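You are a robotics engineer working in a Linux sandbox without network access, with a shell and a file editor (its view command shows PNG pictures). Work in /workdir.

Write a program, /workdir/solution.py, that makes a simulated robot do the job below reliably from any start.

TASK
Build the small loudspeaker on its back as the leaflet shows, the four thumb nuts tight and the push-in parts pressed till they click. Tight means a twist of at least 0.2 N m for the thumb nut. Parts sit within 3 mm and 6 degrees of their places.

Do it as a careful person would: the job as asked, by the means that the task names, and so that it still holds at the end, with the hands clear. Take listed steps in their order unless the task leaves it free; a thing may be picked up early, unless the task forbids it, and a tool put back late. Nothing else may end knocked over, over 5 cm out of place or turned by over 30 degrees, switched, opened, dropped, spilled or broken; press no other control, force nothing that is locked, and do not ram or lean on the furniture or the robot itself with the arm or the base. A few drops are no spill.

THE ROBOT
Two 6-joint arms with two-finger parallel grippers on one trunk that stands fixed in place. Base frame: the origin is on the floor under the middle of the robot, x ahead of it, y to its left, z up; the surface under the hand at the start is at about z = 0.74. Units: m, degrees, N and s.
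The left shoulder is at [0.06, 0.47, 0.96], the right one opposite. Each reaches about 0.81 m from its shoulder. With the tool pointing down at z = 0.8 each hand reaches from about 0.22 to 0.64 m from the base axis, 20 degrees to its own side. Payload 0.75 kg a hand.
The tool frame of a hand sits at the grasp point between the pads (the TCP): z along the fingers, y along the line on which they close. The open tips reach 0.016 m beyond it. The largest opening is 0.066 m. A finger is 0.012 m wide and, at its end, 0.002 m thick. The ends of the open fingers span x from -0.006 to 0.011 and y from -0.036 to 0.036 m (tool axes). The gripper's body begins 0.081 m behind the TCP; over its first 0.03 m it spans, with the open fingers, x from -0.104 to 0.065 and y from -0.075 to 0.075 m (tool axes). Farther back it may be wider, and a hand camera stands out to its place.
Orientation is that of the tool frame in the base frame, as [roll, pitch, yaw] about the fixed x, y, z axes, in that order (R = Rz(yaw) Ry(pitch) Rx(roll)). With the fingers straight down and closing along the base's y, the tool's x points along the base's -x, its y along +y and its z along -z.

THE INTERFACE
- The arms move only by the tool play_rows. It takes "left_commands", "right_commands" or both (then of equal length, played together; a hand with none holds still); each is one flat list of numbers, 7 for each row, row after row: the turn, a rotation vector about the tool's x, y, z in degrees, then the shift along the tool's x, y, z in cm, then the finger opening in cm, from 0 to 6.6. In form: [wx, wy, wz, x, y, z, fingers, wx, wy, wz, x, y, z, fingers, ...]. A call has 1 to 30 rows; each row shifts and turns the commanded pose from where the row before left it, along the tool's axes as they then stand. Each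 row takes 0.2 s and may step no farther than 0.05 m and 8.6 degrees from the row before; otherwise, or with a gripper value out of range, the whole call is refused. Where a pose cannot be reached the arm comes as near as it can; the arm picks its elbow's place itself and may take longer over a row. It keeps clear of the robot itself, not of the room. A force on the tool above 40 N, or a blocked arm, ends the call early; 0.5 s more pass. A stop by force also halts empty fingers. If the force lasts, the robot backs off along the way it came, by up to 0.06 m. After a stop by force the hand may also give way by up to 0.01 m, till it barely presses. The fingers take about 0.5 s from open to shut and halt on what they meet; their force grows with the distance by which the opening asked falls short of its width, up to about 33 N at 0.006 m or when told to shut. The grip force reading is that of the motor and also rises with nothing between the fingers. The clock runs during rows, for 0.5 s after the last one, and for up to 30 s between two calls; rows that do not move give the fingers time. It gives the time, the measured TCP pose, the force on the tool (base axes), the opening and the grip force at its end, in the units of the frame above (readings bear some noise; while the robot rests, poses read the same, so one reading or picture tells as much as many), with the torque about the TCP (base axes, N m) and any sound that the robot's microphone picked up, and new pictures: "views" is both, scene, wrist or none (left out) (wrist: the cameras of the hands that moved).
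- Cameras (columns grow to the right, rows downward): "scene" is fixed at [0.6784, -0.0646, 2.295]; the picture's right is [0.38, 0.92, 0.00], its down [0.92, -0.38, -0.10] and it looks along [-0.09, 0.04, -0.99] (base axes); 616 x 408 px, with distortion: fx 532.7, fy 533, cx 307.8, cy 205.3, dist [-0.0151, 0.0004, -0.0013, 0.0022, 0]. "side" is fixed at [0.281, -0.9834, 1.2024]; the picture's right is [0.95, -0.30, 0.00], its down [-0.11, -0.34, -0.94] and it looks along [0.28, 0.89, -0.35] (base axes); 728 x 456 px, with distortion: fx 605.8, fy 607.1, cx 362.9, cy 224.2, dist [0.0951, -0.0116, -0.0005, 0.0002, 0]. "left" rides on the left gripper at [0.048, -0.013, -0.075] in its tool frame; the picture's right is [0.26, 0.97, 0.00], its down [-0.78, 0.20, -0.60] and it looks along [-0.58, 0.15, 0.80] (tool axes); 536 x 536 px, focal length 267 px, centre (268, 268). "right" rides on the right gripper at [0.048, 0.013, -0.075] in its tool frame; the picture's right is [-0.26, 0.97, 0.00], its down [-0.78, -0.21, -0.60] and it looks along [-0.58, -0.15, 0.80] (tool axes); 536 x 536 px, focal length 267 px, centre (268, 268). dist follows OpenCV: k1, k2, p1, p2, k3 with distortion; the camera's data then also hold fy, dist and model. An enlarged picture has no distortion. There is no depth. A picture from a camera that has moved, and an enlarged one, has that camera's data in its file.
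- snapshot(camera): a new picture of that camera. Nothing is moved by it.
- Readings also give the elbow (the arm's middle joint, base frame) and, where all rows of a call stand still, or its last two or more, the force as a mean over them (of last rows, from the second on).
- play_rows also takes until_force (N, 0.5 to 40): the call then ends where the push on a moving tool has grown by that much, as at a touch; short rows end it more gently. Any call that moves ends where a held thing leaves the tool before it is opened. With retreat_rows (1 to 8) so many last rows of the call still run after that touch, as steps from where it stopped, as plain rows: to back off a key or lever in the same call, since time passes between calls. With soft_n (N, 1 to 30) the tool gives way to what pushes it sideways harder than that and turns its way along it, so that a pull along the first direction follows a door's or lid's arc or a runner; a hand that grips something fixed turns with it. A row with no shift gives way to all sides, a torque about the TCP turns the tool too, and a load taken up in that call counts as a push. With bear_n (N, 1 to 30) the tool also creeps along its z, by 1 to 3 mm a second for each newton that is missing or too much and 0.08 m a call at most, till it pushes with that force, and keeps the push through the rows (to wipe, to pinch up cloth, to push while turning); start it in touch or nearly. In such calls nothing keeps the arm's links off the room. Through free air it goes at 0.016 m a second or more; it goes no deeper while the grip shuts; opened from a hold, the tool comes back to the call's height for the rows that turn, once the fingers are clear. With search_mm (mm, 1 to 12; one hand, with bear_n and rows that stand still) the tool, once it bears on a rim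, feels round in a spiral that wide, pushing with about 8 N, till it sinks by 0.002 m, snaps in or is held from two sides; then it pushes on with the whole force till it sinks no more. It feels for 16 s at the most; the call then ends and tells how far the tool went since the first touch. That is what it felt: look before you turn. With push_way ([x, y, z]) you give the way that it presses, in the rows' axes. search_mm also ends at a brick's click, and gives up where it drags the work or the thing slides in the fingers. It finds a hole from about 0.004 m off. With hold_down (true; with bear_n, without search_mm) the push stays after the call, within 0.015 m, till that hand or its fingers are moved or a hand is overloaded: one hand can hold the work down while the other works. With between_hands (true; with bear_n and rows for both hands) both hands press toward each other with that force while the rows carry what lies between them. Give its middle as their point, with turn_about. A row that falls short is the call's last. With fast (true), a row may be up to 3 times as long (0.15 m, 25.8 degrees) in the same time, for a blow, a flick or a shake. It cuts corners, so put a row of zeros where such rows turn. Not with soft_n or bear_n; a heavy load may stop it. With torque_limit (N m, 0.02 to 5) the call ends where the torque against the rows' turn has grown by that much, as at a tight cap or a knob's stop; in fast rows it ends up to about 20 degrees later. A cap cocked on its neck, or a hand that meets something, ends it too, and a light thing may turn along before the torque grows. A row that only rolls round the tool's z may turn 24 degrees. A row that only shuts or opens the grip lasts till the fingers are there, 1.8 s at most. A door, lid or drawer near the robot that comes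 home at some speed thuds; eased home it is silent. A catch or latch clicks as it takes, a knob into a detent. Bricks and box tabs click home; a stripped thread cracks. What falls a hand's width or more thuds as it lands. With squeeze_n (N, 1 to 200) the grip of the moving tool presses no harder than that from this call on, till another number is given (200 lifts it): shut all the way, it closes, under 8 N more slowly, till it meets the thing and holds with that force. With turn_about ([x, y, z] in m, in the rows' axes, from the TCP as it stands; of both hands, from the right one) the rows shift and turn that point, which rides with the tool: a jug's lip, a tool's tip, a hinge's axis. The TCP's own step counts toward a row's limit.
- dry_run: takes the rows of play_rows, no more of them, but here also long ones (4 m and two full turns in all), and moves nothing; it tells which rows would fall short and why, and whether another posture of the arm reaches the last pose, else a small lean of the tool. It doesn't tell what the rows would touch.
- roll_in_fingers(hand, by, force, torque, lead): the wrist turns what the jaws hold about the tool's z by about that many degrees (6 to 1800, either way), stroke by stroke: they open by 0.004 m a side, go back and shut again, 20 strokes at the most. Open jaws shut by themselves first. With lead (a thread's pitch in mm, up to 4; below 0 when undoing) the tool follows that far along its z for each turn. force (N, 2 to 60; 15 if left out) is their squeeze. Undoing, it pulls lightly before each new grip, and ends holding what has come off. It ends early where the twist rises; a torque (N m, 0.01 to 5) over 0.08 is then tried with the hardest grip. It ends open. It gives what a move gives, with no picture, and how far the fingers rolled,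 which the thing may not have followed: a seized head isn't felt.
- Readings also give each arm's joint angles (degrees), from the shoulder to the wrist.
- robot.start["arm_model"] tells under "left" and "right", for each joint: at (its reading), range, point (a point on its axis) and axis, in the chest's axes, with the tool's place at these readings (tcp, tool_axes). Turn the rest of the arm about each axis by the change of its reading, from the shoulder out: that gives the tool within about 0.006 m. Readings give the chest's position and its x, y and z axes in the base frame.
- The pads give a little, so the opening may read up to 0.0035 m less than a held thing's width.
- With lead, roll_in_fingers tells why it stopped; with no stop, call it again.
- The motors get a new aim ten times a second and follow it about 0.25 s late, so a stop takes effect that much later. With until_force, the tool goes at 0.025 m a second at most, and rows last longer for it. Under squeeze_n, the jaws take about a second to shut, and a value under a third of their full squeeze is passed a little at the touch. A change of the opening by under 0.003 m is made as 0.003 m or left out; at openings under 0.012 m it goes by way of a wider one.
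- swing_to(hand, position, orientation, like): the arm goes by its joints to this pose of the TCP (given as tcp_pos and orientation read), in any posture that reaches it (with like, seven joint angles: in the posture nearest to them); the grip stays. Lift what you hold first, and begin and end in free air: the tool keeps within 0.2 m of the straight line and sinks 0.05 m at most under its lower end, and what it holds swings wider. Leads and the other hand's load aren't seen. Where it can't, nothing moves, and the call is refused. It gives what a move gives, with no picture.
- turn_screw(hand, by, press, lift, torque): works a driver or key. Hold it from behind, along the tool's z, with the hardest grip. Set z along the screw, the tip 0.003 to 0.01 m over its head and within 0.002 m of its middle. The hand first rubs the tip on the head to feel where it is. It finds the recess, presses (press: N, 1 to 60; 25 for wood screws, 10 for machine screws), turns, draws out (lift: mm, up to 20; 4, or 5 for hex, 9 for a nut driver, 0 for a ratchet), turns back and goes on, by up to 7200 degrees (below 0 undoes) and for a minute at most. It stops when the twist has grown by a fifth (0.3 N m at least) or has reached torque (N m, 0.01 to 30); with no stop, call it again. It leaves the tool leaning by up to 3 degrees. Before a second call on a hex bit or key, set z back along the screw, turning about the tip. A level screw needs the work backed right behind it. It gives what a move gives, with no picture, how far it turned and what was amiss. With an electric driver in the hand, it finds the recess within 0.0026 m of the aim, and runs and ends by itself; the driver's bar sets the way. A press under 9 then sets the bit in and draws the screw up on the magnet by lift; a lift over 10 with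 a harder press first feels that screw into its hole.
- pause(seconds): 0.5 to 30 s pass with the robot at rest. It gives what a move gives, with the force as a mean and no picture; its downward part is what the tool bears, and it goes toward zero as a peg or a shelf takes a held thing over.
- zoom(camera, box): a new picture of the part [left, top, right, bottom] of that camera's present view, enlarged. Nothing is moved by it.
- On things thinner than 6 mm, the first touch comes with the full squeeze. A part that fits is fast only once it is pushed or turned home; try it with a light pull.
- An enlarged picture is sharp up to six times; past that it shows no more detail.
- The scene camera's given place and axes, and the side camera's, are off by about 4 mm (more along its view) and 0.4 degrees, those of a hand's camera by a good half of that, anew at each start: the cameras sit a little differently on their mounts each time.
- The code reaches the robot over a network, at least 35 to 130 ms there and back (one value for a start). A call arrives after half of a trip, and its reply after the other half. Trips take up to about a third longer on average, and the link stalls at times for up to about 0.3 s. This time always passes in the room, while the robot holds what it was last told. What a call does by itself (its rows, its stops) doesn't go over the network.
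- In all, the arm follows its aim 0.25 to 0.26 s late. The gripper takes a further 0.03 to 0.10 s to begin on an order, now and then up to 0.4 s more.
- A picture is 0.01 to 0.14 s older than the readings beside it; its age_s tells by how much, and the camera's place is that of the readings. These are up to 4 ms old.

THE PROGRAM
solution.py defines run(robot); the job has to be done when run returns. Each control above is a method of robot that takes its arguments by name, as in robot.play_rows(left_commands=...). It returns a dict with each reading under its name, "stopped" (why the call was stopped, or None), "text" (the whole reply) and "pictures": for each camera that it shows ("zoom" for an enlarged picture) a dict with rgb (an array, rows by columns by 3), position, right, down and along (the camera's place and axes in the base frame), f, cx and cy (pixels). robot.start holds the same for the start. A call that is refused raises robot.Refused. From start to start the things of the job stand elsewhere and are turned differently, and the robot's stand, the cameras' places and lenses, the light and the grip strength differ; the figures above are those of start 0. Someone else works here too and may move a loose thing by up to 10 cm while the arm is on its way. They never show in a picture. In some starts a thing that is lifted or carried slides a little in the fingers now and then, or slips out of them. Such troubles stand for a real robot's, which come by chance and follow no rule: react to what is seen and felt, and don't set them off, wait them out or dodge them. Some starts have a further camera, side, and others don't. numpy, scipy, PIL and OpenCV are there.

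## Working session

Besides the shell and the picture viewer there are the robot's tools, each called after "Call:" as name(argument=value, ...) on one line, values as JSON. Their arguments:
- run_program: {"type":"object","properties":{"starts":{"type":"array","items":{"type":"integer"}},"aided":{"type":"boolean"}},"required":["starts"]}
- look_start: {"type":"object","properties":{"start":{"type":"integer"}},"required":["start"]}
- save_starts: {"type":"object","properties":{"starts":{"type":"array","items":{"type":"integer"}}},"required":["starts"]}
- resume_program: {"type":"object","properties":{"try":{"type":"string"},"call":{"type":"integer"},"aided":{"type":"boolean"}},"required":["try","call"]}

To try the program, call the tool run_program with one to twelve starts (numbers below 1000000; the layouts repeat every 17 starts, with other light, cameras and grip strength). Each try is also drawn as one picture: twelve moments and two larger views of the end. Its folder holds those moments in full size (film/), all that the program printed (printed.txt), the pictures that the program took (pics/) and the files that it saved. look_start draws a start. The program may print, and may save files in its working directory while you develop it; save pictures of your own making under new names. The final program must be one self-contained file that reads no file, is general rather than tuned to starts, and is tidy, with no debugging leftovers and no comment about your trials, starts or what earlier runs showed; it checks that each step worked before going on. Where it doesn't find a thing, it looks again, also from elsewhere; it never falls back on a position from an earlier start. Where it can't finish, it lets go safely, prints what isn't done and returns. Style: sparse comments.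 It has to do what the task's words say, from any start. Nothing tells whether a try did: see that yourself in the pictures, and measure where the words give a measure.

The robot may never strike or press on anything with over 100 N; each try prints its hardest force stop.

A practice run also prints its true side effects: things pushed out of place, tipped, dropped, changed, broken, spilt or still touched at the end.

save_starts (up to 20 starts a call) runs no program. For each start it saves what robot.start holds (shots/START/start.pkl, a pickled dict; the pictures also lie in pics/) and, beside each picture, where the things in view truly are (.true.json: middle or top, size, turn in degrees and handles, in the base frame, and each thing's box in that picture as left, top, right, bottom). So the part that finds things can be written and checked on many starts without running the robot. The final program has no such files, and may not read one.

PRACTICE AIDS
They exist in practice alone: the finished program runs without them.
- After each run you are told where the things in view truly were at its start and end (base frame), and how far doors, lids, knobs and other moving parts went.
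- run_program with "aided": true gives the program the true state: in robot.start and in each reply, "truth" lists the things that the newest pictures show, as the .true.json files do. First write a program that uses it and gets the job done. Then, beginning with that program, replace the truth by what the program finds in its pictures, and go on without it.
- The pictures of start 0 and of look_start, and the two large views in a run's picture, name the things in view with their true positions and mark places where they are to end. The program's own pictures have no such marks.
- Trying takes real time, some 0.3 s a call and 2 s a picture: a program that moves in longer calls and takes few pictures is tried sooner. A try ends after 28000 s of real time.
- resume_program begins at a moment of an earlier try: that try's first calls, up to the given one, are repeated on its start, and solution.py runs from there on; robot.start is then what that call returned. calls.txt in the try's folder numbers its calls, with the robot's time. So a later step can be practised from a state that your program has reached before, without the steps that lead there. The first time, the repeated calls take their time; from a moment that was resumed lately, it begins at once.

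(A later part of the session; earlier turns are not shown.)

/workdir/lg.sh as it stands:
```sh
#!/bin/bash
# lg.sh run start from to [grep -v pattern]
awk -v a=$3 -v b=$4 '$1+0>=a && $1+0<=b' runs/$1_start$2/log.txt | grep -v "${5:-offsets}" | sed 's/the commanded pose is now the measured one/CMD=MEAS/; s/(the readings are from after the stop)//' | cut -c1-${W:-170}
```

```bash
cd /workdir; W=170 ./lg.sh 040 166 455 500 "offsets\|cand\|descend\|rise\|swing\|found"; echo; W=250 ./lg.sh 040 168 515 530 "offsets\|cand\|found"; echo; W=170 ./lg.sh 040 169 530 540 "offsets\|cand\|found"; grep -h "stop" runs/040_start170/log.txt runs/040_start166/log.txt | grep -v "torque\|twist" | cut -c1-300
```

```text
455 call l 834.7 [520.1 245.  838.6] 41.3 [-2.2, 1.4, -8.4] -0.09 27.0 stops so far: 1, the hardest at 40 N
455 INSTALL woofer left [0.523 0.227 0.74 ]
456 call l 835.6 [520.  244.9 839.1] 41.3 [-0.7, 0.5, -7.3] -0.07 26.7 stops so far: 1, the hardest at 40 N
457 call l 836.6 [520.1 244.3 853.1] 41.3 [-1.6, -0.4, -7.4] -0.02 25.3 stops so far: 1, the hardest at 40 N
458 call l 838.4 [515.2 236.7 864. ] 41.3 [-14.7, 6.6, -0.7] -0.01 99.3 stops so far: 1, the hardest at 40 N
459 call l 840.4 [515.  239.6 834.5] 41.3 [3.0, -1.0, 4.0] -0.08 99.7 stops so far: 1, the hardest at 40 N
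460 fit 162 woofer q 0.93 n 449 [-0.9 0.3 0.1] [-0.2 0.1 0.0]
460 TRUTH woofer [0.517, 0.23, 0.775] -75.0 0 [0.74, 0.811]
461 call l 842.7 [518.  238.7 802.8] 41.3 [1.4, 0.1, 3.8] -0.02 99.9 stops so far: 1, the hardest at 40 N
462 call l 845.1 [518.8 237.5 805. ] 41.3 [3.5, -0.3, 3.7] -0.11 99.2 stops so far: 1, the hardest at 40 N
463 call l 846.0 [518.6 237.5 803.6] 21.3 [7.2, -3.2, 8.5] -0.05 99.2 stops so far: 1, the hardest at 40 N
463 GRIP woofer gap 21.3 width 21.6
464 call l 847.6 [522.5 236.1 846.9] 21.3 [0.7, 0.7, -10.2] 0.08 99.3 stops so far: 1, the hardest at 40 N
465 fit 163 woofer q 0.91 n 476 [0.0 0.1 -0.2] [-0.2 0.0 -0.0]
465 hold woofer [ 3.1  0.1 60.3] [-0.002 -0.    -1.   ]
466 call l 850.2 [524.4 235.  939. ] 21.3 [-0.3, 0.1, -11.0] 0.05 99.6 stops so far: 1, the hardest at 40 N
467 call l 852.7 [295.9 109.  943.1] 21.3 [9.5, -13.3, -3.2] 0.04 -35.8 stops so far: 1, the hardest at 40 N
468 fit 164 woofer q 0.85 n 446 [0.1 -0.3 -0.3] [0.1 -0.0 0.0]
468 hold woofer [ 3.   0.2 60.3] [ 0.    -0.002 -1.   ]
468 fit 165 baffle q 0.0 n 0 [0.0 0.0 0.0] [0.0 0.0 0.0]
468 fit 166 baffle q 0.0 n 0 [0.0 0.0 0.0] [0.0 0.0 0.0]
468 fit 167 baffle q 0.21 n 27 [-1.9 -6.9 0.3] [-0.0 -0.0 -2.4]
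468 TROUBLE the cabinet is not where it was ['       ~~~~~~~~~~^^^^^^^^', '  File "solution.py", line 1880, in enter', '    self.align(arm, S)', '    ~~~~~~~~~~^^^^^^^^',
469 call l 855.0 [296.4 107.8 984.7] 21.3 [0.6, -0.5, -10.7] 0.05 -35.6 stops so far: 1, the hardest at 40 N
470 call l 857.5 [517.1 235.6 869.9] 21.3 [-13.3, 5.6, -2.9] -0.03 99.0 stops so far: 1, the hardest at 40 N
471 fit 168 woofer q 0.92 n 475 [0.1 0.3 -0.2] [-0.1 -0.0 -0.0]
471 hold woofer [ 2.9  0.1 60.3] [-0.  0. -1.]
472 call l 860.1 [523.2 234.1 828.9] 21.3 [3.4, -0.1, 0.9] -0.08 99.2 stops so far: 1, the hardest at 40 N
473 call l 862.2 [523.4 233.7 803.7] 21.6 [7.9, -3.2, 7.0] -0.02 99.0 stops so far: 1, the hardest at 40 N
474 call l 863.2 [523.3 233.5 803.4] 41.6 [3.7, -1.7, 4.3] -0.02 99.0 stops so far: 1, the hardest at 40 N
475 call l 864.5 [523.2 232.8 842.1] 41.6 [-1.1, 0.6, -6.1] 0.08 99.2 stops so far: 1, the hardest at 40 N
476 call l 865.5 [523.2 232.7 855.7] 41.6 [-0.2, 0.2, -6.3] 0.01 99.1 stops so far: 1, the hardest at 40 N
477 call l 867.6 [ 54.9 184.8 995.8] 41.6 [0.5, -10.4, 1.5] 0.04 -2.2 stops so far: 1, the hardest at 40 N
483 fit 169 baffle q 0.86 n 368 [0.4 0.7 -1.0] [-0.1 -0.0 -0.0]
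483 INSTALL woofer left [0.527 0.223 0.74 ]
484 call l 874.0 [ 54.7 186.7 995.4] 41.6 [0.3, -7.2, -0.3] 0.04 -2.4 stops so far: 1, the hardest at 40 N
485 call l 876.0 [517.9 229.3 864.4] 41.6 [-14.1, 6.4, 0.6] 0.01 -19.4 stops so far: 1, the hardest at 40 N
486 call l 878.0 [520.5 230.3 835.7] 41.6 [3.0, -1.9, 4.3] -0.03 -19.4 stops so far: 1, the hardest at 40 N
487 fit 170 woofer q 0.92 n 415 [0.4 0.0 0.1] [-0.0 0.0 -0.0]
487 TRUTH woofer [0.522, 0.226, 0.775] -76.0 0 [0.74, 0.811]
488 call l 880.3 [523.4 228.4 803.1] 41.6 [4.1, -1.8, 4.0] 0.01 -19.8 stops so far: 1, the hardest at 40 N
489 call l 881.3 [523.8 228.9 802.2] 21.3 [7.8, -2.3, 9.1] -0.09 -19.9 stops so far: 1, the hardest at 40 N
489 GRIP woofer gap 21.3 width 21.6
490 call l 882.8 [527.6 226.8 846.9] 21.3 [-0.5, 0.1, -11.3] 0.02 -19.9 stops so far: 1, the hardest at 40 N
491 fit 171 woofer q 0.91 n 473 [0.1 -0.1 -0.3] [-0.0 0.1 0.0]
491 hold woofer [ 1.5  0.1 58.9] [ 0.002 -0.    -1.   ]
492 call l 885.3 [528.6 226.  938.8] 21.3 [0.6, -0.8, -10.6] 0.01 -19.9 stops so far: 1, the hardest at 40 N
493 call l 886.7 [296.2 110.1 943.5] 21.3 [9.3, -13.4, -4.1] 0.02 -35.6 stops so far: 1, the hardest at 40 N
494 fit 172 woofer q 0.83 n 443 [0.1 -0.1 -0.3] [-0.1 -0.1 0.0]
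494 hold woofer [ 1.6  0.2 59. ] [ 0.004 -0.002 -1.   ]
494 fit 173 baffle q 0.69 n 13 [-0.0 0.4 1.7] [0.0 -0.0 0.0]
494 fit 174 baffle q 0.77 n 13 [0.5 0.8 0.3] [0.0 -0.0 -0.1]
494 MISS woofer [5.5 -5.8 84.5] [-1.7 -1.0 0.6]
494 TRUTH woofer [0.296, 0.104, 0.917] -120.0 2 [0.879, 0.955]
495 call l 889.8 [296.3 111.  868.7] 21.3 [1.3, -2.0, 0.9] -0.03 -36.5 stops so far: 1, the hardest at 40 N
496 fit 175 woofer q 0.75 n 472 [0.0 -0.0 -0.3] [0.1 0.0 0.0]
496 hold woofer [ 1.6  0.1 58.9] [ 0.001 -0.001 -1.   ]
496 fit 176 baffle q 0.88 n 71 [0.2 -0.0 0.3] [0.1 -0.0 -0.1]
496 MISS woofer [3.5 -4.7 10.8] [-1.3 -0.4 -0.2]
496 TRUTH woofer [0.295, 0.105, 0.842] -121.0 1 [0.804, 0.879]
497 call l 892.9 [293.  113.1 857. ] 21.3 [1.9, -0.9, 0.9] -0.06 -35.2 stops so far: 1, the hardest at 40 N
498 fit 177 woofer q 0.73 n 472 [0.1 -0.0 -0.3] [0.1 -0.0 0.0]
498 fit 178 woofer q 0.73 n 472 [0.1 -0.0 -0.3] [0.1 -0.0 0.0]
498 fit 179 woofer q 0.73 n 472 [0.1 -0.0 4.7] [0.1 -0.1 0.0]
498 hold woofer [ 1.7  0.1 58.9] [-0.    -0.002 -1.   ]
498 fit 180 baffle q 0.76 n 102 [0.1 -0.3 0.3] [0.1 -0.0 -0.1]
498 MISS woofer [0.1 -1.0 -0.9] [0.2 -0.3 0.3]
498 TRUTH woofer [0.292, 0.107, 0.83] -120.0 0 [0.794, 0.866]
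499 call l 896.5 [293.5 114.8 857.7] 21.3 [1.1, -1.5, 0.6] -0.06 -36.0 stops so far: 1, the hardest at 40 N
500 fit 181 woofer q 0.73 n 472 [0.1 -0.0 -0.3] [0.1 -0.1 0.0]
500 fit 182 woofer q 0.73 n 472 [0.1 -0.0 -0.3] [0.1 -0.1 0.0]
500 fit 183 woofer q 0.73 n 472 [0.1 -0.0 4.7] [0.1 -0.1 0.0]
500 hold woofer [ 1.7  0.1 58.9] [ 0.    -0.002 -1.   ]
500 fit 184 baffle q 0.78 n 101 [0.3 -0.1 0.4] [0.1 -0.0 -0.1]
500 MISS woofer [-0.0 0.9 -0.4] [0.3 0.1 0.0]
500 TRUTH woofer [0.292, 0.109, 0.83] -120.0 0 [0.795, 0.866]

515 fit 193 vent q 0.94 n 126 [-0.7 0.2 -1.2] [0.8 -0.0 0.2]
515 TRUTH vent [0.543, 0.422, 0.755] 5.0 86 [0.731, 0.778]
516 call l 956.6 [541.2 393.1 760.1] 54.3 [-0.9, 1.3, 3.5] 0.17 -54.1
516 descend miss [-1.6 0.8 -1.4] [-0.3 0.3 0.2] lead [-0.2 -0.4  0.1  0.3 -0.5 -0.4]
517 call l 957.7 [542.3 392.5 759.3] 30.4 [6.7, -1.8, 1.9] 0.05 -53.8
517 GRIP vent gap 30.4 width 34.0
518 call l 958.9 [546.1 391.2 794.7] 30.4 [10.8, -4.3, -6.5] -0.21 -55.6
518 rise [3.8 -1.4 2.3] [-0.3 -0.9 0.0]
519 fit 194 vent q 0.84 n 200 [0.4 0.4 0.2] [-0.2 0.0 -0.3]
519 hold vent [40.9  0.5 36.6] [-0.769 -0.007 -0.639]
520 call l 960.7 [545.3 391.8 864.7] 30.4 [-2.1, 2.0, -5.8] -0.19 -60.3
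520 rise [-0.7 0.4 0.6] [-0.2 -0.3 0.0]
521 call l 963.2 [516.5 471.6 882.7] 30.4 [-19.2, -12.5, 1.1] 0.17 -128.1 the left forearm leant on something, up to 11 N
521 swing [1.3 -7.7 16.0] [1.1 -2.0 -1.4] lead -5.6 r 0.455
522 fit 195 vent q 0.95 n 213 [0.3 0.1 -0.4] [-0.4 -0.3 -0.0]
522 hold vent [40.9  0.4 36.7] [-0.766 -0.007 -0.643]
523 call l 964.4 [515.9 470.8 872.3] 30.4 [5.5, 1.2, -2.9] 0.09 -129.1 the left forearm leant on something, up to 33 N stops so far: 1 stopped in row 3 (left hand): the arm was blocked (forearm on something outside); CMD=MEAS
523 TROUBLE the left arm was stopped ['  File "solution.py", line 1729, in put_down', '    arm.descend(shifted(T, EZ * 0.012), 0.008)', '    ~~~~~~~~~~~^^^^^^^^^^^^^^^^^^^^^^^^^^^^^^^', '  File "solution.py", line 795, in descend', '    self.play((to
524 call l 965.6 [518.3 471.1 920.1] 30.4 [-3.4, -1.3, -6.9] 0.23 -125.7 the left forearm leant on something, up to 6 N stops so far: 1
524 rise [2.3 0.3 14.8] [0.4 -1.7 0.2]
525 call l 968.2 [538.2 394.2 812.2] 30.4 [-14.5, 6.9, 2.3] -0.11 -57.6 stops so far: 1
525 swing [-4.5 2.1 -6.8] [-0.3 0.9 -0.0] lead -0.0 r 0.487
526 fit 196 vent q 0.86 n 203 [0.2 0.5 0.2] [-0.2 0.0 -0.1]
526 hold vent [41.   0.3 36.7] [-0.769 -0.003 -0.639]
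527 call l 970.4 [542.4 390.9 772. ] 30.4 [1.8, -1.5, 4.1] 0.14 -54.3 stops so far: 1
527 descend miss [-0.2 -1.0 1.0] [0.0 -0.1 -0.2] lead [-0.  -0.3 -0.1  0.2 -0.4 -0.3]
528 call l 972.0 [540.8 391.1 758.9] 30.4 [-5.0, 1.3, 8.8] 0.31 -53.0 stops so far: 1
529 call l 973.4 [540.9 390.8 758.7] 54.3 [5.5, -2.4, -0.1] 0.1 -53.1 stops so far: 1
530 call l 974.8 [544.7 389.4 805.1] 54.3 [15.2, -5.7, -5.8] -0.15 -55.4 stops so far: 1
530 rise [3.9 -1.5 3.4] [-0.5 -1.2 -0.0]

530 fit 230 baffle q 0.83 n 150 [0.0 0.0 -0.0] [0.1 0.0 -0.1]
530 fit 231 woofer q 0.69 n 421 [0.1 -0.2 0.0] [-0.0 -0.2 -0.0]
530 SEATED woofer 0.692 [-0.1 -0.2 0.0] [-0.0 -0.2 -0.0] ['snap']
530 TRUTH woofer [0.301, 0.097, 0.815] -19.0 0 [0.779, 0.85]
530 TRUTH cabinet [0.296, 0.048, 0.785] -95.0 0 [0.74, 0.831]
530 CHECKPOINT vent
530 RELAY vent left tilt 47.0 pen 1.5 [0.555 0.388 0.753] [-0.995  0.057  0.087] [0.56  0.385 0.74 ] [-0. -0.  1.]
531 call l 937.7 [302.7  99.1 871.7] 46.4 [2.4, -1.7, 1.3] -0.01 -39.3
532 call l 938.9 [302.   99.6 896.6] 46.4 [-0.6, 0.8, -7.3] 0.04 -39.3
532 rise [-0.7 0.6 -0.8] [0.2 0.1 0.0]
533 call l 941.6 [523.9 395.2 910.7] 46.4 [11.4, -6.7, -3.4] 0.24 104.2
533 swing [3.2 -2.2 7.6] [-0.3 -0.9 0.3] lead -5.6 r 0.472
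534 call l 943.9 [515.7 401.2 801.3] 46.4 [1.9, -1.1, 4.3] 0.25 126.4
534 descend miss [-6.7 3.5 -9.7] [0.2 1.6 -0.1] lead [-0.3  0.4 -0.   0.   0.1 -0.3]
535 fit 232 vent q 0.69 n 170 [3.7 0.3 0.7] [0.0 0.3 0.4]
535 TRUTH vent [0.524, 0.391, 0.755] -2.0 85 [0.736, 0.775]
536 call l 946.3 [522.7 399.3 761.6] 46.2 [-6.1, 2.8, 7.3] 0.08 135.1
536 descend miss [-4.1 1.6 -4.9] [0.4 0.6 0.2] lead [-0.2 -0.  -0.3  0.  -0.1 -0.1]
537 call l 948.7 [531.1 401.1 775. ] 47.3 [-5.2, 5.3, 13.9] -0.26 133.1
537 descend miss [4.4 3.3 8.7] [0.7 -0.3 -0.3] lead [-0.6  0.7 -0.2  0.3 -0.3 -1.5]
538 call l 951.2 [524.4 395.6 761.2] 46.7 [-4.2, 1.6, 7.8] 0.17 135.7
538 descend miss [-2.5 -2.1 -5.2] [-0.4 0.2 0.3] lead [-0.3  0.2 -0.2  0.3 -0.3 -0.8]
539 call l 952.6 [525.  395.4 761.3] 30.5 [-1.5, 2.2, 9.1] -0.04 136.0
539 GRIP vent gap 30.5 width 26.2
539 TROUBLE the fingers did not close on the vent ['  File "solution.py", line 1829, in fetch', '    self.relay(part, self.cabinet.pose, fitters)', '    ~~~~~~~~~~^^^^^^^
540 call l 954.4 [524.6 395.6 761.3] 42.4 [-3.5, 2.0, 1.6] -0.17 135.6
68 call r 92.1 [ 344.1 -229.4  755.6] 40.0 [-2.3, -2.4, -3.4] -0.09 90.1 stops so far: 1, the hardest at 46 N stopped in row 1 (right hand): the force on the tool passed its limit at 46 N (the readings are from after the stop); the commanded pose is now the measured one
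69 call r 93.2 [ 350.2 -224.5  787.1] 45.6 [-3.4, -0.8, -6.4] 0.04 89.5 stops so far: 1, the hardest at 46 N
70 call r 95.0 [ 350.5 -224.1  788.2] 45.6 [-0.8, -1.0, -7.2] 0.09 89.5 stops so far: 1, the hardest at 46 N
71 call r 96.7 [408.7 -91.2 812.8] 45.6 [-9.7, -13.6, 0.4] -0.01 81.9 stops so far: 1, the hardest at 46 N
72 call r 98.7 [410.3 -85.6 793.8] 45.6 [2.4, 4.3, 4.5] -0.03 82.0 stops so far: 1, the hardest at 46 N
74 call r 101.0 [410.4 -86.7 754.7] 45.6 [2.6, 2.7, 4.0] -0.02 81.4 stops so far: 1, the hardest at 46 N
75 call r 102.3 [410.9 -88.  753.4] 24.3 [-2.9, -1.5, 6.8] 0.04 81.5 stops so far: 1, the hardest at 46 N
76 call r 103.5 [411.4 -87.2 787.2] 24.2 [-1.9, -1.4, -6.5] 0.05 81.5 stops so far: 1, the hardest at 46 N
78 call r 105.4 [ 280.  -207.6  816.9] 24.2 [7.3, 7.7, -3.8] -0.07 86.5 stops so far: 1, the hardest at 46 N
80 call r 107.5 [ 274.7 -209.5  766.8] 24.2 [0.7, 2.9, 4.4] -0.06 85.4 stops so far: 1, the hardest at 46 N
81 call r 109.1 [ 274.7 -209.6  754.7] 24.3 [0.3, 1.7, 15.6] -0.09 85.8 stops so far: 1, the hardest at 46 N
82 call r 110.0 [ 276.6 -206.6  755.1] 45.4 [-0.2, 4.0, 9.8] -0.06 85.9 stops so far: 1, the hardest at 46 N
83 call r 111.3 [ 278.6 -206.8  781.6] 46.3 [-0.1, -1.4, -5.9] 0.02 86.1 stops so far: 1, the hardest at 46 N
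84 call r 112.3 [ 279.2 -206.   782.4] 37.3 [1.7, 2.8, -5.5] -0.02 86.0 stops so far: 1, the hardest at 46 N
85 call r 113.3 [ 280.  -205.3  800.4] 37.3 [-2.1, -1.4, -7.4] 0.05 85.4 stops so far: 1, the hardest at 46 N
86 call r 115.5 [ 526.1 -132.1  877.8] 37.3 [-17.6, -13.7, -1.3] 0.02 47.9 stops so far: 1, the hardest at 46 N
87 call r 117.5 [ 529.5 -132.7  859.8] 37.3 [3.8, 4.0, 4.0] -0.03 47.6 stops so far: 1, the hardest at 46 N
89 call r 119.9 [ 530.3 -131.6  801.3] 37.3 [1.4, 1.8, 3.4] -0.08 49.1 stops so far: 1, the hardest at 46 N
90 call r 120.9 [ 530.3 -131.8  800.8] 11.8 [4.0, 3.4, 5.9] -0.05 49.1 stops so far: 1, the hardest at 46 N
91 call r 127.5 [381.9 -38.7 793.6] 16.3 [-6.9, -16.2, 2.7] -0.57 -34.7 stops so far: 1, the hardest at 46 N
92 call r 129.9 [368.9 -22.1 793. ] 16.3 [-7.4, -13.4, 2.2] -0.63 -53.2 stops so far: 1, the hardest at 46 N
93 call r 130.6 [368.6 -21.9 793.1] 16.3 [2.3, 4.1, 2.1] -0.69 -53.6 stops so far: 1, the hardest at 46 N
94 call r 131.4 [368.4 -22.  793. ] 16.3 [8.3, 16.0, 5.8] -0.7 -54.0 stops so far: 1, the hardest at 46 N
95 call r 132.4 [369.2 -24.8 792.3] 37.2 [0.4, 2.3, 0.2] -0.04 -56.6 stops so far: 1, the hardest at 46 N
96 call r 133.8 [370.2 -24.6 853.5] 37.2 [-1.5, -2.9, -6.1] -0.01 -55.7 stops so far: 1, the hardest at 46 N
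97 call r 135.4 [277.3  -9.2 948.4] 37.2 [0.1, -1.6, -6.1] 0.04 3.3 stops so far: 1, the hardest at 46 N
99 call l 138.3 [ 56.9 179.6 993.3] 51.5 [-0.7, 8.0, -3.1] 0.0 0.2 stops so far: 1, the hardest at 46 N
100 call r 140.2 [  70.9 -184.4  991.9] 37.2 [-0.3, 9.6, 3.1] -0.01 4.1 stops so far: 1, the hardest at 46 N
101 call l 142.4 [707.8 237.9 822.1] 51.5 [-20.9, 7.9, 2.6] -0.03 3.6 stops so far: 1, the hardest at 46 N
102 call l 144.7 [712.1 237.2 806.4] 51.5 [-0.3, 1.1, 3.2] -0.03 3.8 stops so far: 1, the hardest at 46 N
104 call l 147.7 [709.6 239.3 771.8] 51.5 [-10.9, 4.9, 5.9] 0.0 4.8 stops so far: 1, the hardest at 46 N
105 call l 149.0 [710.4 238.4 770.6] 30.6 [3.2, -0.9, 1.7] -0.03 4.8 stops so far: 1, the hardest at 46 N
106 call l 150.4 [713.2 237.3 814.3] 30.6 [20.5, -8.2, -7.1] -0.02 4.5 stops so far: 1, the hardest at 46 N
108 call l 151.7 [713.5 237.7 840.9] 30.6 [-1.8, 1.7, -8.2] -0.02 4.5 stops so far: 1, the hardest at 46 N
109 call l 153.7 [563.1 490.9 846.7] 30.6 [13.2, -2.4, -6.2] -0.14 99.3 stops so far: 1, the hardest at 46 N
111 call l 156.1 [559.9 491.3 780.5] 30.6 [3.8, -1.1, 2.7] 0.21 107.7 stops so far: 1, the hardest at 46 N
112 call l 157.7 [561.1 491.6 770.9] 30.6 [2.1, -1.4, 9.6] 0.22 109.3 stops so far: 1, the hardest at 46 N
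113 call l 158.7 [562.3 491.8 770.2] 30.7 [0.2, -1.9, 13.4] 0.27 110.2 stops so far: 1, the hardest at 46 N
114 call l 160.5 [561.8 491.9 770.4] 51.7 [-4.4, 1.4, -0.1] -0.17 110.3 stops so far: 1, the hardest at 46 N
115 call l 161.8 [563.7 491.3 797.5] 51.7 [1.7, -0.2, -6.1] -0.18 107.0 stops so far: 1, the hardest at 46 N
116 call l 163.3 [564.2 491.5 799.7] 48.8 [9.4, -1.5, -6.4] 0.18 107.3 stops so far: 1, the hardest at 46 N
117 call l 164.3 [566.  491.  817.7] 48.8 [2.2, 0.5, -5.7] -0.18 105.9 stops so far: 1, the hardest at 46 N
118 call l 166.7 [563.  494.6 820.4] 48.8 [-15.1, -1.1, 0.2] -0.01 -19.3 stops so far: 1, the hardest at 46 N
< truncated lines 178-781 >
...ll l 799.2 [297.6  10.7 862.2] 48.1 [4.2, -6.8, 3.6] -0.03 120.3 stops so far: 1, the hardest at 40 N
433 call l 800.8 [297.7  10.6 847.9] 48.1 [3.9, -5.5, 4.2] 0.01 120.1 stops so far: 1, the hardest at 40 N
434 call l 803.8 [298.1  10.2 846.9] 48.1 [5.6, -8.0, 16.7] -0.07 119.9 stops so far: 1, the hardest at 40 N
435 call l 804.6 [298.1  10.1 847. ] 48.1 [0.2, 1.9, 10.3] -0.03 119.9 stops so far: 1, the hardest at 40 N
436 call l 807.5 [298.7  10.3 843.8] 48.4 [5.6, -7.1, 31.4] -0.12 119.7 heard: snap stops so far: 1, the hardest at 40 N
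437 call l 808.4 [298.5  10.3 843.8] 48.4 [0.6, 1.3, 10.3] -0.11 119.6 stops so far: 1, the hardest at 40 N
438 call l 809.3 [300.5  10.3 844.5] 65.5 [0.8, -1.1, 6.6] -0.03 119.7 stops so far: 1, the hardest at 40 N
439 call l 810.7 [300.   10.7 870.6] 66.0 [-1.1, 0.8, -6.5] -0.02 119.8 stops so far: 1, the hardest at 40 N
441 call l 812.9 [299.8   9.8 872.3] 42.1 [-1.5, 1.9, -5.1] 0.01 119.7 stops so far: 1, the hardest at 40 N
442 call l 813.9 [299.5   9.7 892.6] 42.1 [0.2, -1.0, -5.3] 0.02 119.8 stops so far: 1, the hardest at 40 N
443 call l 816.1 [633.2 248.5 880.9] 42.1 [-15.7, 5.7, 0.3] 0.02 8.3 stops so far: 1, the hardest at 40 N
444 call l 818.3 [639.6 249.6 843.1] 42.1 [3.0, -0.9, 4.0] -0.01 9.5 stops so far: 1, the hardest at 40 N
446 call l 820.8 [640.8 250.8 801.6] 42.1 [3.5, -1.7, 4.5] -0.04 9.7 stops so far: 1, the hardest at 40 N
447 call l 821.8 [640.2 250.1 801.1] 21.3 [3.4, -1.4, 6.2] 0.0 9.6 stops so far: 1, the hardest at 40 N
448 call l 826.0 [646.5 247.1 854.7] 21.3 [1.0, -1.2, -10.9] 0.04 9.0 stops so far: 1, the hardest at 40 N
450 call l 827.7 [520.4 246.9 879.2] 21.3 [13.2, -6.5, -7.3] 0.08 24.1 stops so far: 1, the hardest at 40 N
452 call l 830.3 [518.8 248.2 827.1] 21.3 [3.5, -1.4, 1.2] 0.06 28.4 stops so far: 1, the hardest at 40 N
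453 call l 832.4 [519.9 247.7 801. ] 21.3 [2.2, -1.3, 4.4] 0.11 31.5 stops so far: 1, the hardest at 40 N
454 call l 833.4 [520.3 246.7 800.9] 41.3 [2.5, -1.7, 2.8] 0.09 31.9 stops so far: 1, the hardest at 40 N
455 call l 834.7 [520.1 245.  838.6] 41.3 [-2.2, 1.4, -8.4] -0.09 27.0 stops so far: 1, the hardest at 40 N
456 call l 835.6 [520.  244.9 839.1] 41.3 [-0.7, 0.5, -7.3] -0.07 26.7 stops so far: 1, the hardest at 40 N
457 call l 836.6 [520.1 244.3 853.1] 41.3 [-1.6, -0.4, -7.4] -0.02 25.3 stops so far: 1, the hardest at 40 N
458 call l 838.4 [515.2 236.7 864. ] 41.3 [-14.7, 6.6, -0.7] -0.01 99.3 stops so far: 1, the hardest at 40 N
459 call l 840.4 [515.  239.6 834.5] 41.3 [3.0, -1.0, 4.0] -0.08 99.7 stops so far: 1, the hardest at 40 N
461 call l 842.7 [518.  238.7 802.8] 41.3 [1.4, 0.1, 3.8] -0.02 99.9 stops so far: 1, the hardest at 40 N
462 call l 845.1 [518.8 237.5 805. ] 41.3 [3.5, -0.3, 3.7] -0.11 99.2 stops so far: 1, the hardest at 40 N
463 call l 846.0 [518.6 237.5 803.6] 21.3 [7.2, -3.2, 8.5] -0.05 99.2 stops so far: 1, the hardest at 40 N
464 call l 847.6 [522.5 236.1 846.9] 21.3 [0.7, 0.7, -10.2] 0.08 99.3 stops so far: 1, the hardest at 40 N
466 call l 850.2 [524.4 235.  939. ] 21.3 [-0.3, 0.1, -11.0] 0.05 99.6 stops so far: 1, the hardest at 40 N
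467 call l 852.7 [295.9 109.  943.1] 21.3 [9.5, -13.3, -3.2] 0.04 -35.8 stops so far: 1, the hardest at 40 N
469 call l 855.0 [296.4 107.8 984.7] 21.3 [0.6, -0.5, -10.7] 0.05 -35.6 stops so far: 1, the hardest at 40 N
470 call l 857.5 [517.1 235.6 869.9] 21.3 [-13.3, 5.6, -2.9] -0.03 99.0 stops so far: 1, the hardest at 40 N
472 call l 860.1 [523.2 234.1 828.9] 21.3 [3.4, -0.1, 0.9] -0.08 99.2 stops so far: 1, the hardest at 40 N
473 call l 862.2 [523.4 233.7 803.7] 21.6 [7.9, -3.2, 7.0] -0.02 99.0 stops so far: 1, the hardest at 40 N
474 call l 863.2 [523.3 233.5 803.4] 41.6 [3.7, -1.7, 4.3] -0.02 99.0 stops so far: 1, the hardest at 40 N
475 call l 864.5 [523.2 232.8 842.1] 41.6 [-1.1, 0.6, -6.1] 0.08 99.2 stops so far: 1, the hardest at 40 N
476 call l 865.5 [523.2 232.7 855.7] 41.6 [-0.2, 0.2, -6.3] 0.01 99.1 stops so far: 1, the hardest at 40 N
477 call l 867.6 [ 54.9 184.8 995.8] 41.6 [0.5, -10.4, 1.5] 0.04 -2.2 stops so far: 1, the hardest at 40 N
484 call l 874.0 [ 54.7 186.7 995.4] 41.6 [0.3, -7.2, -0.3] 0.04 -2.4 stops so far: 1, the hardest at 40 N
485 call l 876.0 [517.9 229.3 864.4] 41.6 [-14.1, 6.4, 0.6] 0.01 -19.4 stops so far: 1, the hardest at 40 N
486 call l 878.0 [520.5 230.3 835.7] 41.6 [3.0, -1.9, 4.3] -0.03 -19.4 stops so far: 1, the hardest at 40 N
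488 call l 880.3 [523.4 228.4 803.1] 41.6 [4.1, -1.8, 4.0] 0.01 -19.8 stops so far: 1, the hardest at 40 N
489 call l 881.3 [523.8 228.9 802.2] 21.3 [7.8, -2.3, 9.1] -0.09 -19.9 stops so far: 1, the hardest at 40 N
490 call l 882.8 [527.6 226.8 846.9] 21.3 [-0.5, 0.1, -11.3] 0.02 -19.9 stops so far: 1, the hardest at 40 N
492 call l 885.3 [528.6 226.  938.8] 21.3 [0.6, -0.8, -10.6] 0.01 -19.9 stops so far: 1, the hardest at 40 N
493 call l 886.7 [296.2 110.1 943.5] 21.3 [9.3, -13.4, -4.1] 0.02 -35.6 stops so far: 1, the hardest at 40 N
495 call l 889.8 [296.3 111.  868.7] 21.3 [1.3, -2.0, 0.9] -0.03 -36.5 stops so far: 1, the hardest at 40 N
497 call l 892.9 [293.  113.1 857. ] 21.3 [1.9, -0.9, 0.9] -0.06 -35.2 stops so far: 1, the hardest at 40 N
499 call l 896.5 [293.5 114.8 857.7] 21.3 [1.1, -1.5, 0.6] -0.06 -36.0 stops so far: 1, the hardest at 40 N
501 call l 898.8 [292.8 115.3 845.1] 21.3 [2.2, -2.7, 0.7] -0.03 -36.1 stops so far: 1, the hardest at 40 N
502 call l 899.8 [293.3 115.  842.8] 21.3 [4.0, -4.2, 9.5] -0.02 -36.1 stops so far: 1, the hardest at 40 N
503 call l 902.7 [293.5 114.5 842.6] 21.3 [4.5, -4.3, 13.8] -0.09 -36.3 stops so far: 1, the hardest at 40 N
504 call l 903.5 [293.6 114.2 842.5] 21.3 [-2.6, 4.4, -0.9] 0.01 -36.3 stops so far: 1, the hardest at 40 N
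505 call l 906.5 [294.1 113.9 838. ] 21.6 [-0.7, 3.3, 27.4] -0.1 -36.7 heard: snap stops so far: 1, the hardest at 40 N
506 call l 907.3 [293.6 113.9 838.1] 21.6 [-6.0, 8.8, -6.3] 0.05 -36.8 stops so far: 1, the hardest at 40 N
507 call l 908.3 [295.  112.9 839.2] 41.6 [-3.3, 5.1, -3.2] 0.04 -36.8 stops so far: 1, the hardest at 40 N
508 call l 909.5 [294.7 112.7 876.1] 41.6 [-0.3, 0.1, -6.5] 0.0 -36.8 stops so far: 1, the hardest at 40 N
510 call l 912.3 [295.1 112.4 878.3] 54.6 [4.4, -4.3, -4.0] 0.0 -36.8 stops so far: 1, the hardest at 40 N
511 call l 913.4 [294.9 112.5 890.2] 54.6 [-0.2, 0.9, -6.8] 0.02 -36.7 stops so far: 1, the hardest at 40 N
512 call l 914.9 [431.6 410.4 891.8] 54.6 [9.8, -4.5, -3.9] -0.07 -62.1 stops so far: 1, the hardest at 40 N
513 call l 917.0 [421.  420.3 801.2] 54.6 [0.1, -0.1, 3.4] 0.14 -53.2 stops so far: 1, the hardest at 40 N
515 call l 919.2 [429.5 419.  759.4] 54.6 [2.5, -1.5, 4.3] 0.13 -47.6 stops so far: 1, the hardest at 40 N
516 call l 920.7 [428.9 419.4 758.6] 33.0 [2.3, -1.7, 3.0] 0.11 -47.5 stops so far: 1, the hardest at 40 N
517 call l 921.9 [432.2 416.5 791.6] 33.0 [3.3, -2.2, -6.3] -0.15 -51.0 stops so far: 1, the hardest at 40 N
519 call l 925.8 [435.3 465.8 849.1] 33.0 [-10.3, 3.2, 2.2] -0.18 134.2 stops so far: 1, the hardest at 40 N
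521 call l 927.7 [437.7 467.3 806.1] 33.0 [1.6, -0.3, 4.8] 0.08 138.9 stops so far: 1, the hardest at 40 N
522 call l 929.1 [436.6 467.3 792.7] 33.0 [1.3, -0.9, 4.9] 0.14 139.9 stops so far: 1, the hardest at 40 N
523 call l 930.0 [436.5 467.3 792. ] 53.8 [-0.3, -1.5, 3.7] 0.14 140.1 stops so far: 1, the hardest at 40 N
524 call l 931.2 [438.6 466.5 816.2] 53.8 [3.3, -0.1, -6.6] -0.15 138.5 stops so far: 1, the hardest at 40 N
525 call l 932.3 [438.6 466.3 816.5] 53.8 [3.8, -0.4, -6.8] -0.16 138.4 stops so far: 1, the hardest at 40 N
526 call l 933.5 [439.3 465.2 848.1] 53.8 [-1.9, 1.8, -6.7] -0.18 135.8 stops so far: 1, the hardest at 40 N
527 call l 935.5 [450.8 461.2 871.2] 53.8 [13.0, -0.6, -2.1] 0.0 35.0 stops so far: 1, the hardest at 40 N
528 call l 937.3 [447.1 463.9 841.2] 53.8 [1.7, 0.2, 4.1] -0.06 34.6 stops so far: 1, the hardest at 40 N
530 call l 939.4 [448.  464.2 800.7] 53.8 [2.3, 0.3, 4.4] -0.08 34.7 stops so far: 1, the hardest at 40 N
531 call l 940.9 [447.1 464.4 799.5] 32.0 [3.3, 2.8, 6.1] -0.01 34.7 stops so far: 1, the hardest at 40 N
532 call l 942.0 [446.6 463.7 833.2] 32.0 [-1.0, -0.3, -6.8] 0.05 34.3 stops so far: 1, the hardest at 40 N
534 call l 944.3 [445.4 462.7 914.1] 32.0 [-1.2, 0.2, -6.8] 0.02 34.3 stops so far: 1, the hardest at 40 N
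535 call l 946.3 [247.5  39.6 924.3] 32.0 [-5.3, 13.4, -2.0] -0.01 63.7 stops so far: 1, the hardest at 40 N
537 call l 948.5 [246.5  37.1 891.1] 32.0 [2.0, -1.8, 4.3] -0.1 64.0 stops so far: 1, the hardest at 40 N
539 call l 950.9 [247.1  36.3 891.2] 32.0 [1.4, -1.7, 4.5] -0.07 64.4 stops so far: 1, the hardest at 40 N
541 call l 952.4 [246.6  37.1 881. ] 32.0 [1.8, -4.6, 5.4] -0.02 64.4 stops so far: 1, the hardest at 40 N
542 call l 954.9 [247.1  37.  845.1] 32.0 [2.5, -4.3, 8.0] 0.0 64.0 stops so far: 1, the hardest at 40 N
543 call l 957.9 [248.   37.2 843.8] 31.7 [4.4, -5.4, 17.1] -0.17 63.5 heard: snap stops so far: 1, the hardest at 40 N
544 call l 958.7 [248.   37.1 843.8] 31.7 [-1.8, 1.2, 8.0] -0.02 63.5 stops so far: 1, the hardest at 40 N
545 call l 959.6 [247.6  36.5 843.3] 53.3 [-0.2, -1.5, 6.5] -0.06 63.5 stops so far: 1, the hardest at 40 N
546 call l 960.8 [247.   36.6 868.1] 53.8 [-1.2, 1.7, -6.4] 0.0 63.6 stops so far: 1, the hardest at 40 N
548 call l 962.6 [247.4  36.2 869. ] 53.8 [0.7, -1.3, -6.5] 0.03 63.6 stops so far: 1, the hardest at 40 N
549 call l 963.8 [247.1  36.1 890.9] 53.8 [0.5, 0.5, -5.8] 0.02 63.7 stops so far: 1, the hardest at 40 N
550 call l 965.9 [547.4 396.4 898.3] 53.8 [-21.3, -2.0, -1.2] 0.18 46.2 stops so far: 1, the hardest at 40 N
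551 call l 968.0 [551.6 396.3 821.8] 53.8 [2.3, -0.5, 2.9] -0.11 41.5 stops so far: 1, the hardest at 40 N
553 call l 970.3 [552.1 394.8 772.8] 53.8 [-1.8, 0.1, 2.9] -0.14 39.6 stops so far: 1, the hardest at 40 N
554 call l 971.3 [551.6 394.2 771.2] 32.5 [-5.2, 0.1, 2.7] -0.06 39.7 stops so far: 1, the hardest at 40 N
555 call l 972.5 [554.  395.4 805.7] 32.5 [18.4, 0.3, -5.4] 0.1 40.6 stops so far: 1, the hardest at 40 N
557 call l 974.0 [553.  396.5 864. ] 32.5 [-1.6, -1.1, -5.3] 0.09 43.4 stops so far: 1, the hardest at 40 N
558 call l 976.7 [504.4 367.9 868.7] 32.5 [-8.8, 6.3, 1.8] -0.14 120.2 stops so far: 1, the hardest at 40 N
560 call l 979.0 [500.8 370.  801.7] 32.5 [0.7, -0.6, 3.0] 0.21 125.0 stops so far: 1, the hardest at 40 N
561 call l 980.3 [499.7 370.1 789.8] 32.5 [0.0, -0.2, 5.0] 0.2 126.1 stops so far: 1, the hardest at 40 N
562 call l 981.3 [499.9 369.4 788.1] 53.6 [-4.1, 3.1, 3.3] -0.16 126.1 stops so far: 1, the hardest at 40 N
563 call l 982.5 [501.9 367.8 816.6] 53.6 [1.9, -0.5, -5.4] -0.16 123.7 stops so far: 1, the hardest at 40 N
564 call l 983.4 [502.  367.7 817.1] 53.6 [2.0, -0.9, -5.9] -0.22 123.7 stops so far: 1, the hardest at 40 N
565 call l 984.4 [502.2 366.6 837. ] 53.6 [1.2, 1.1, -5.8] -0.21 122.1 stops so far: 1, the hardest at 40 N
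566 call l 986.1 [503.8 360.5 868.5] 53.6 [0.4, 0.2, -5.2] -0.04 94.0 stops so far: 1, the hardest at 40 N
567 call l 987.9 [505.8 362.5 843. ] 53.6 [2.7, -0.4, 5.3] -0.02 94.0 stops so far: 1, the hardest at 40 N
569 call l 990.0 [506.6 362.8 801.2] 53.6 [3.4, 0.8, 4.1] -0.07 92.9 stops so far: 1, the hardest at 40 N
570 call l 991.5 [506.3 362.3 800.4] 32.5 [5.6, -1.3, 10.2] -0.07 92.8 stops so far: 1, the hardest at 40 N
571 call l 992.6 [505.7 362.  834.2] 32.5 [-1.5, 0.4, -6.8] 0.05 92.9 stops so far: 1, the hardest at 40 N
573 call l 996.3 [340.6  39.9 924.7] 32.5 [-10.3, 15.2, -2.1] 0.05 -125.5 stops so far: 1, the hardest at 40 N
575 call l 998.7 [341.5  37.7 891.1] 32.5 [1.4, -2.6, 5.0] -0.06 -126.0 stops so far: 1, the hardest at 40 N
577 call l 1001.3 [340.7  35.4 892.8] 32.5 [0.7, -2.1, 4.4] -0.01 -125.5 stops so far: 1, the hardest at 40 N
579 call l 1004.0 [341.6  37.1 889.9] 32.5 [3.6, -4.2, 3.6] -0.05 -125.6 stops so far: 1, the hardest at 40 N
581 call l 1005.5 [341.5  37.1 883.1] 32.5 [2.1, -2.2, 4.1] -0.03 -125.6 stops so far: 1, the hardest at 40 N
582 call l 1008.0 [341.3  37.3 845.9] 32.5 [3.2, -4.1, 6.3] -0.03 -126.0 stops so far: 1, the hardest at 40 N
583 call l 1011.0 [342.2  37.3 844. ] 32.5 [6.7, -8.8, 17.9] 0.06 -126.1 heard: snap stops so far: 1, the hardest at 40 N
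584 call l 1011.8 [342.1  37.2 844. ] 32.5 [0.2, 0.0, 8.0] 0.06 -126.0 stops so far: 1, the hardest at 40 N
585 call l 1012.7 [341.4  36.4 843.6] 54.1 [0.6, -0.9, 7.4] -0.02 -126.0 stops so far: 1, the hardest at 40 N
586 call l 1014.1 [341.5  35.8 868.5] 54.3 [-0.8, 1.3, -6.8] 0.01 -125.9 stops so far: 1, the hardest at 40 N
588 call l 1015.5 [341.6  36.4 869.7] 36.4 [2.6, -4.8, -4.6] -0.05 -125.9 stops so far: 1, the hardest at 40 N
589 call l 1016.5 [341.3  36.  880.5] 36.4 [-0.3, 1.2, -6.5] -0.01 -125.9 stops so far: 1, the hardest at 40 N
590 call l 1020.3 [521.2 128.8 875.8] 36.4 [-10.3, 6.6, 0.3] -0.07 109.0 stops so far: 1, the hardest at 40 N
591 call l 1022.2 [532.1 123.6 805.7] 36.4 [5.1, -2.7, 3.3] -0.05 109.0 stops so far: 1, the hardest at 40 N
593 call l 1024.5 [531.9 123.5 765.6] 36.4 [2.5, -0.6, 3.8] -0.07 109.1 stops so far: 1, the hardest at 40 N
594 call l 1025.7 [531.6 123.5 764.6] 15.3 [-1.5, 1.7, 3.4] -0.03 109.1 stops so far: 1, the hardest at 40 N
595 call l 1027.1 [531.8 123.2 799.2] 15.3 [-1.6, 1.3, -5.9] 0.0 109.3 stops so far: 1, the hardest at 40 N
597 call l 1028.2 [533.4 122.4 822.6] 15.3 [9.6, -6.5, -3.7] -0.04 109.4 stops so far: 1, the hardest at 40 N
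598 call l 1029.5 [300.1 -39.5 913.7] 15.3 [11.3, -20.9, 0.4] 0.05 137.0 stops so far: 1, the hardest at 40 N
600 call l 1031.9 [298.1 -38.5 866.8] 15.3 [2.0, -3.8, 3.9] -0.03 137.6 stops so far: 1, the hardest at 40 N
602 call l 1034.6 [297.1 -35.5 860.4] 15.3 [8.3, -16.0, 8.5] -0.04 137.5 stops so far: 1, the hardest at 40 N
604 call l 1037.2 [297.2 -36.4 859.7] 15.3 [7.0, -11.2, 2.1] -0.03 137.4 stops so far: 1, the hardest at 40 N
606 call l 1039.8 [297.6 -36.8 862.6] 15.3 [6.9, -11.3, 1.5] -0.05 137.3 stops so far: 1, the hardest at 40 N
608 call l 1041.1 [297.3 -36.5 855.8] 15.3 [8.1, -13.9, 2.6] -0.02 137.3 stops so far: 1, the hardest at 40 N
609 call l 1042.0 [297.3 -36.5 852. ] 15.3 [11.8, -20.6, 3.4] 0.0 137.3 stops so far: 1, the hardest at 40 N
610 call l 1045.0 [297.5 -35.4 850.4] 15.3 [9.1, -15.9, 16.9] -0.01 136.9 heard: snap stops so far: 1, the hardest at 40 N
611 call l 1045.8 [297.4 -35.5 850.4] 15.1 [-1.4, 1.5, 7.2] 0.01 136.9 stops so far: 1, the hardest at 40 N
612 call l 1046.8 [297.  -34.7 846.3] 36.1 [-0.4, -0.7, 3.3] 0.0 137.0 stops so far: 1, the hardest at 40 N
613 call l 1048.1 [296.8 -35.3 878.6] 36.1 [0.1, 0.9, -6.3] 0.07 137.0 stops so far: 1, the hardest at 40 N
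615 call l 1049.5 [296.8 -35.2 880.6] 48.1 [-1.2, 2.4, -6.7] 0.05 137.0 stops so far: 1, the hardest at 40 N
616 call l 1050.7 [296.1 -35.4 916.1] 48.1 [-0.3, 0.6, -7.1] 0.08 137.1 stops so far: 1, the hardest at 40 N
617 call l 1053.3 [ 54.9 186.  996.2] 48.1 [1.4, -10.5, 2.0] 0.06 -2.1 stops so far: 1, the hardest at 40 N
```

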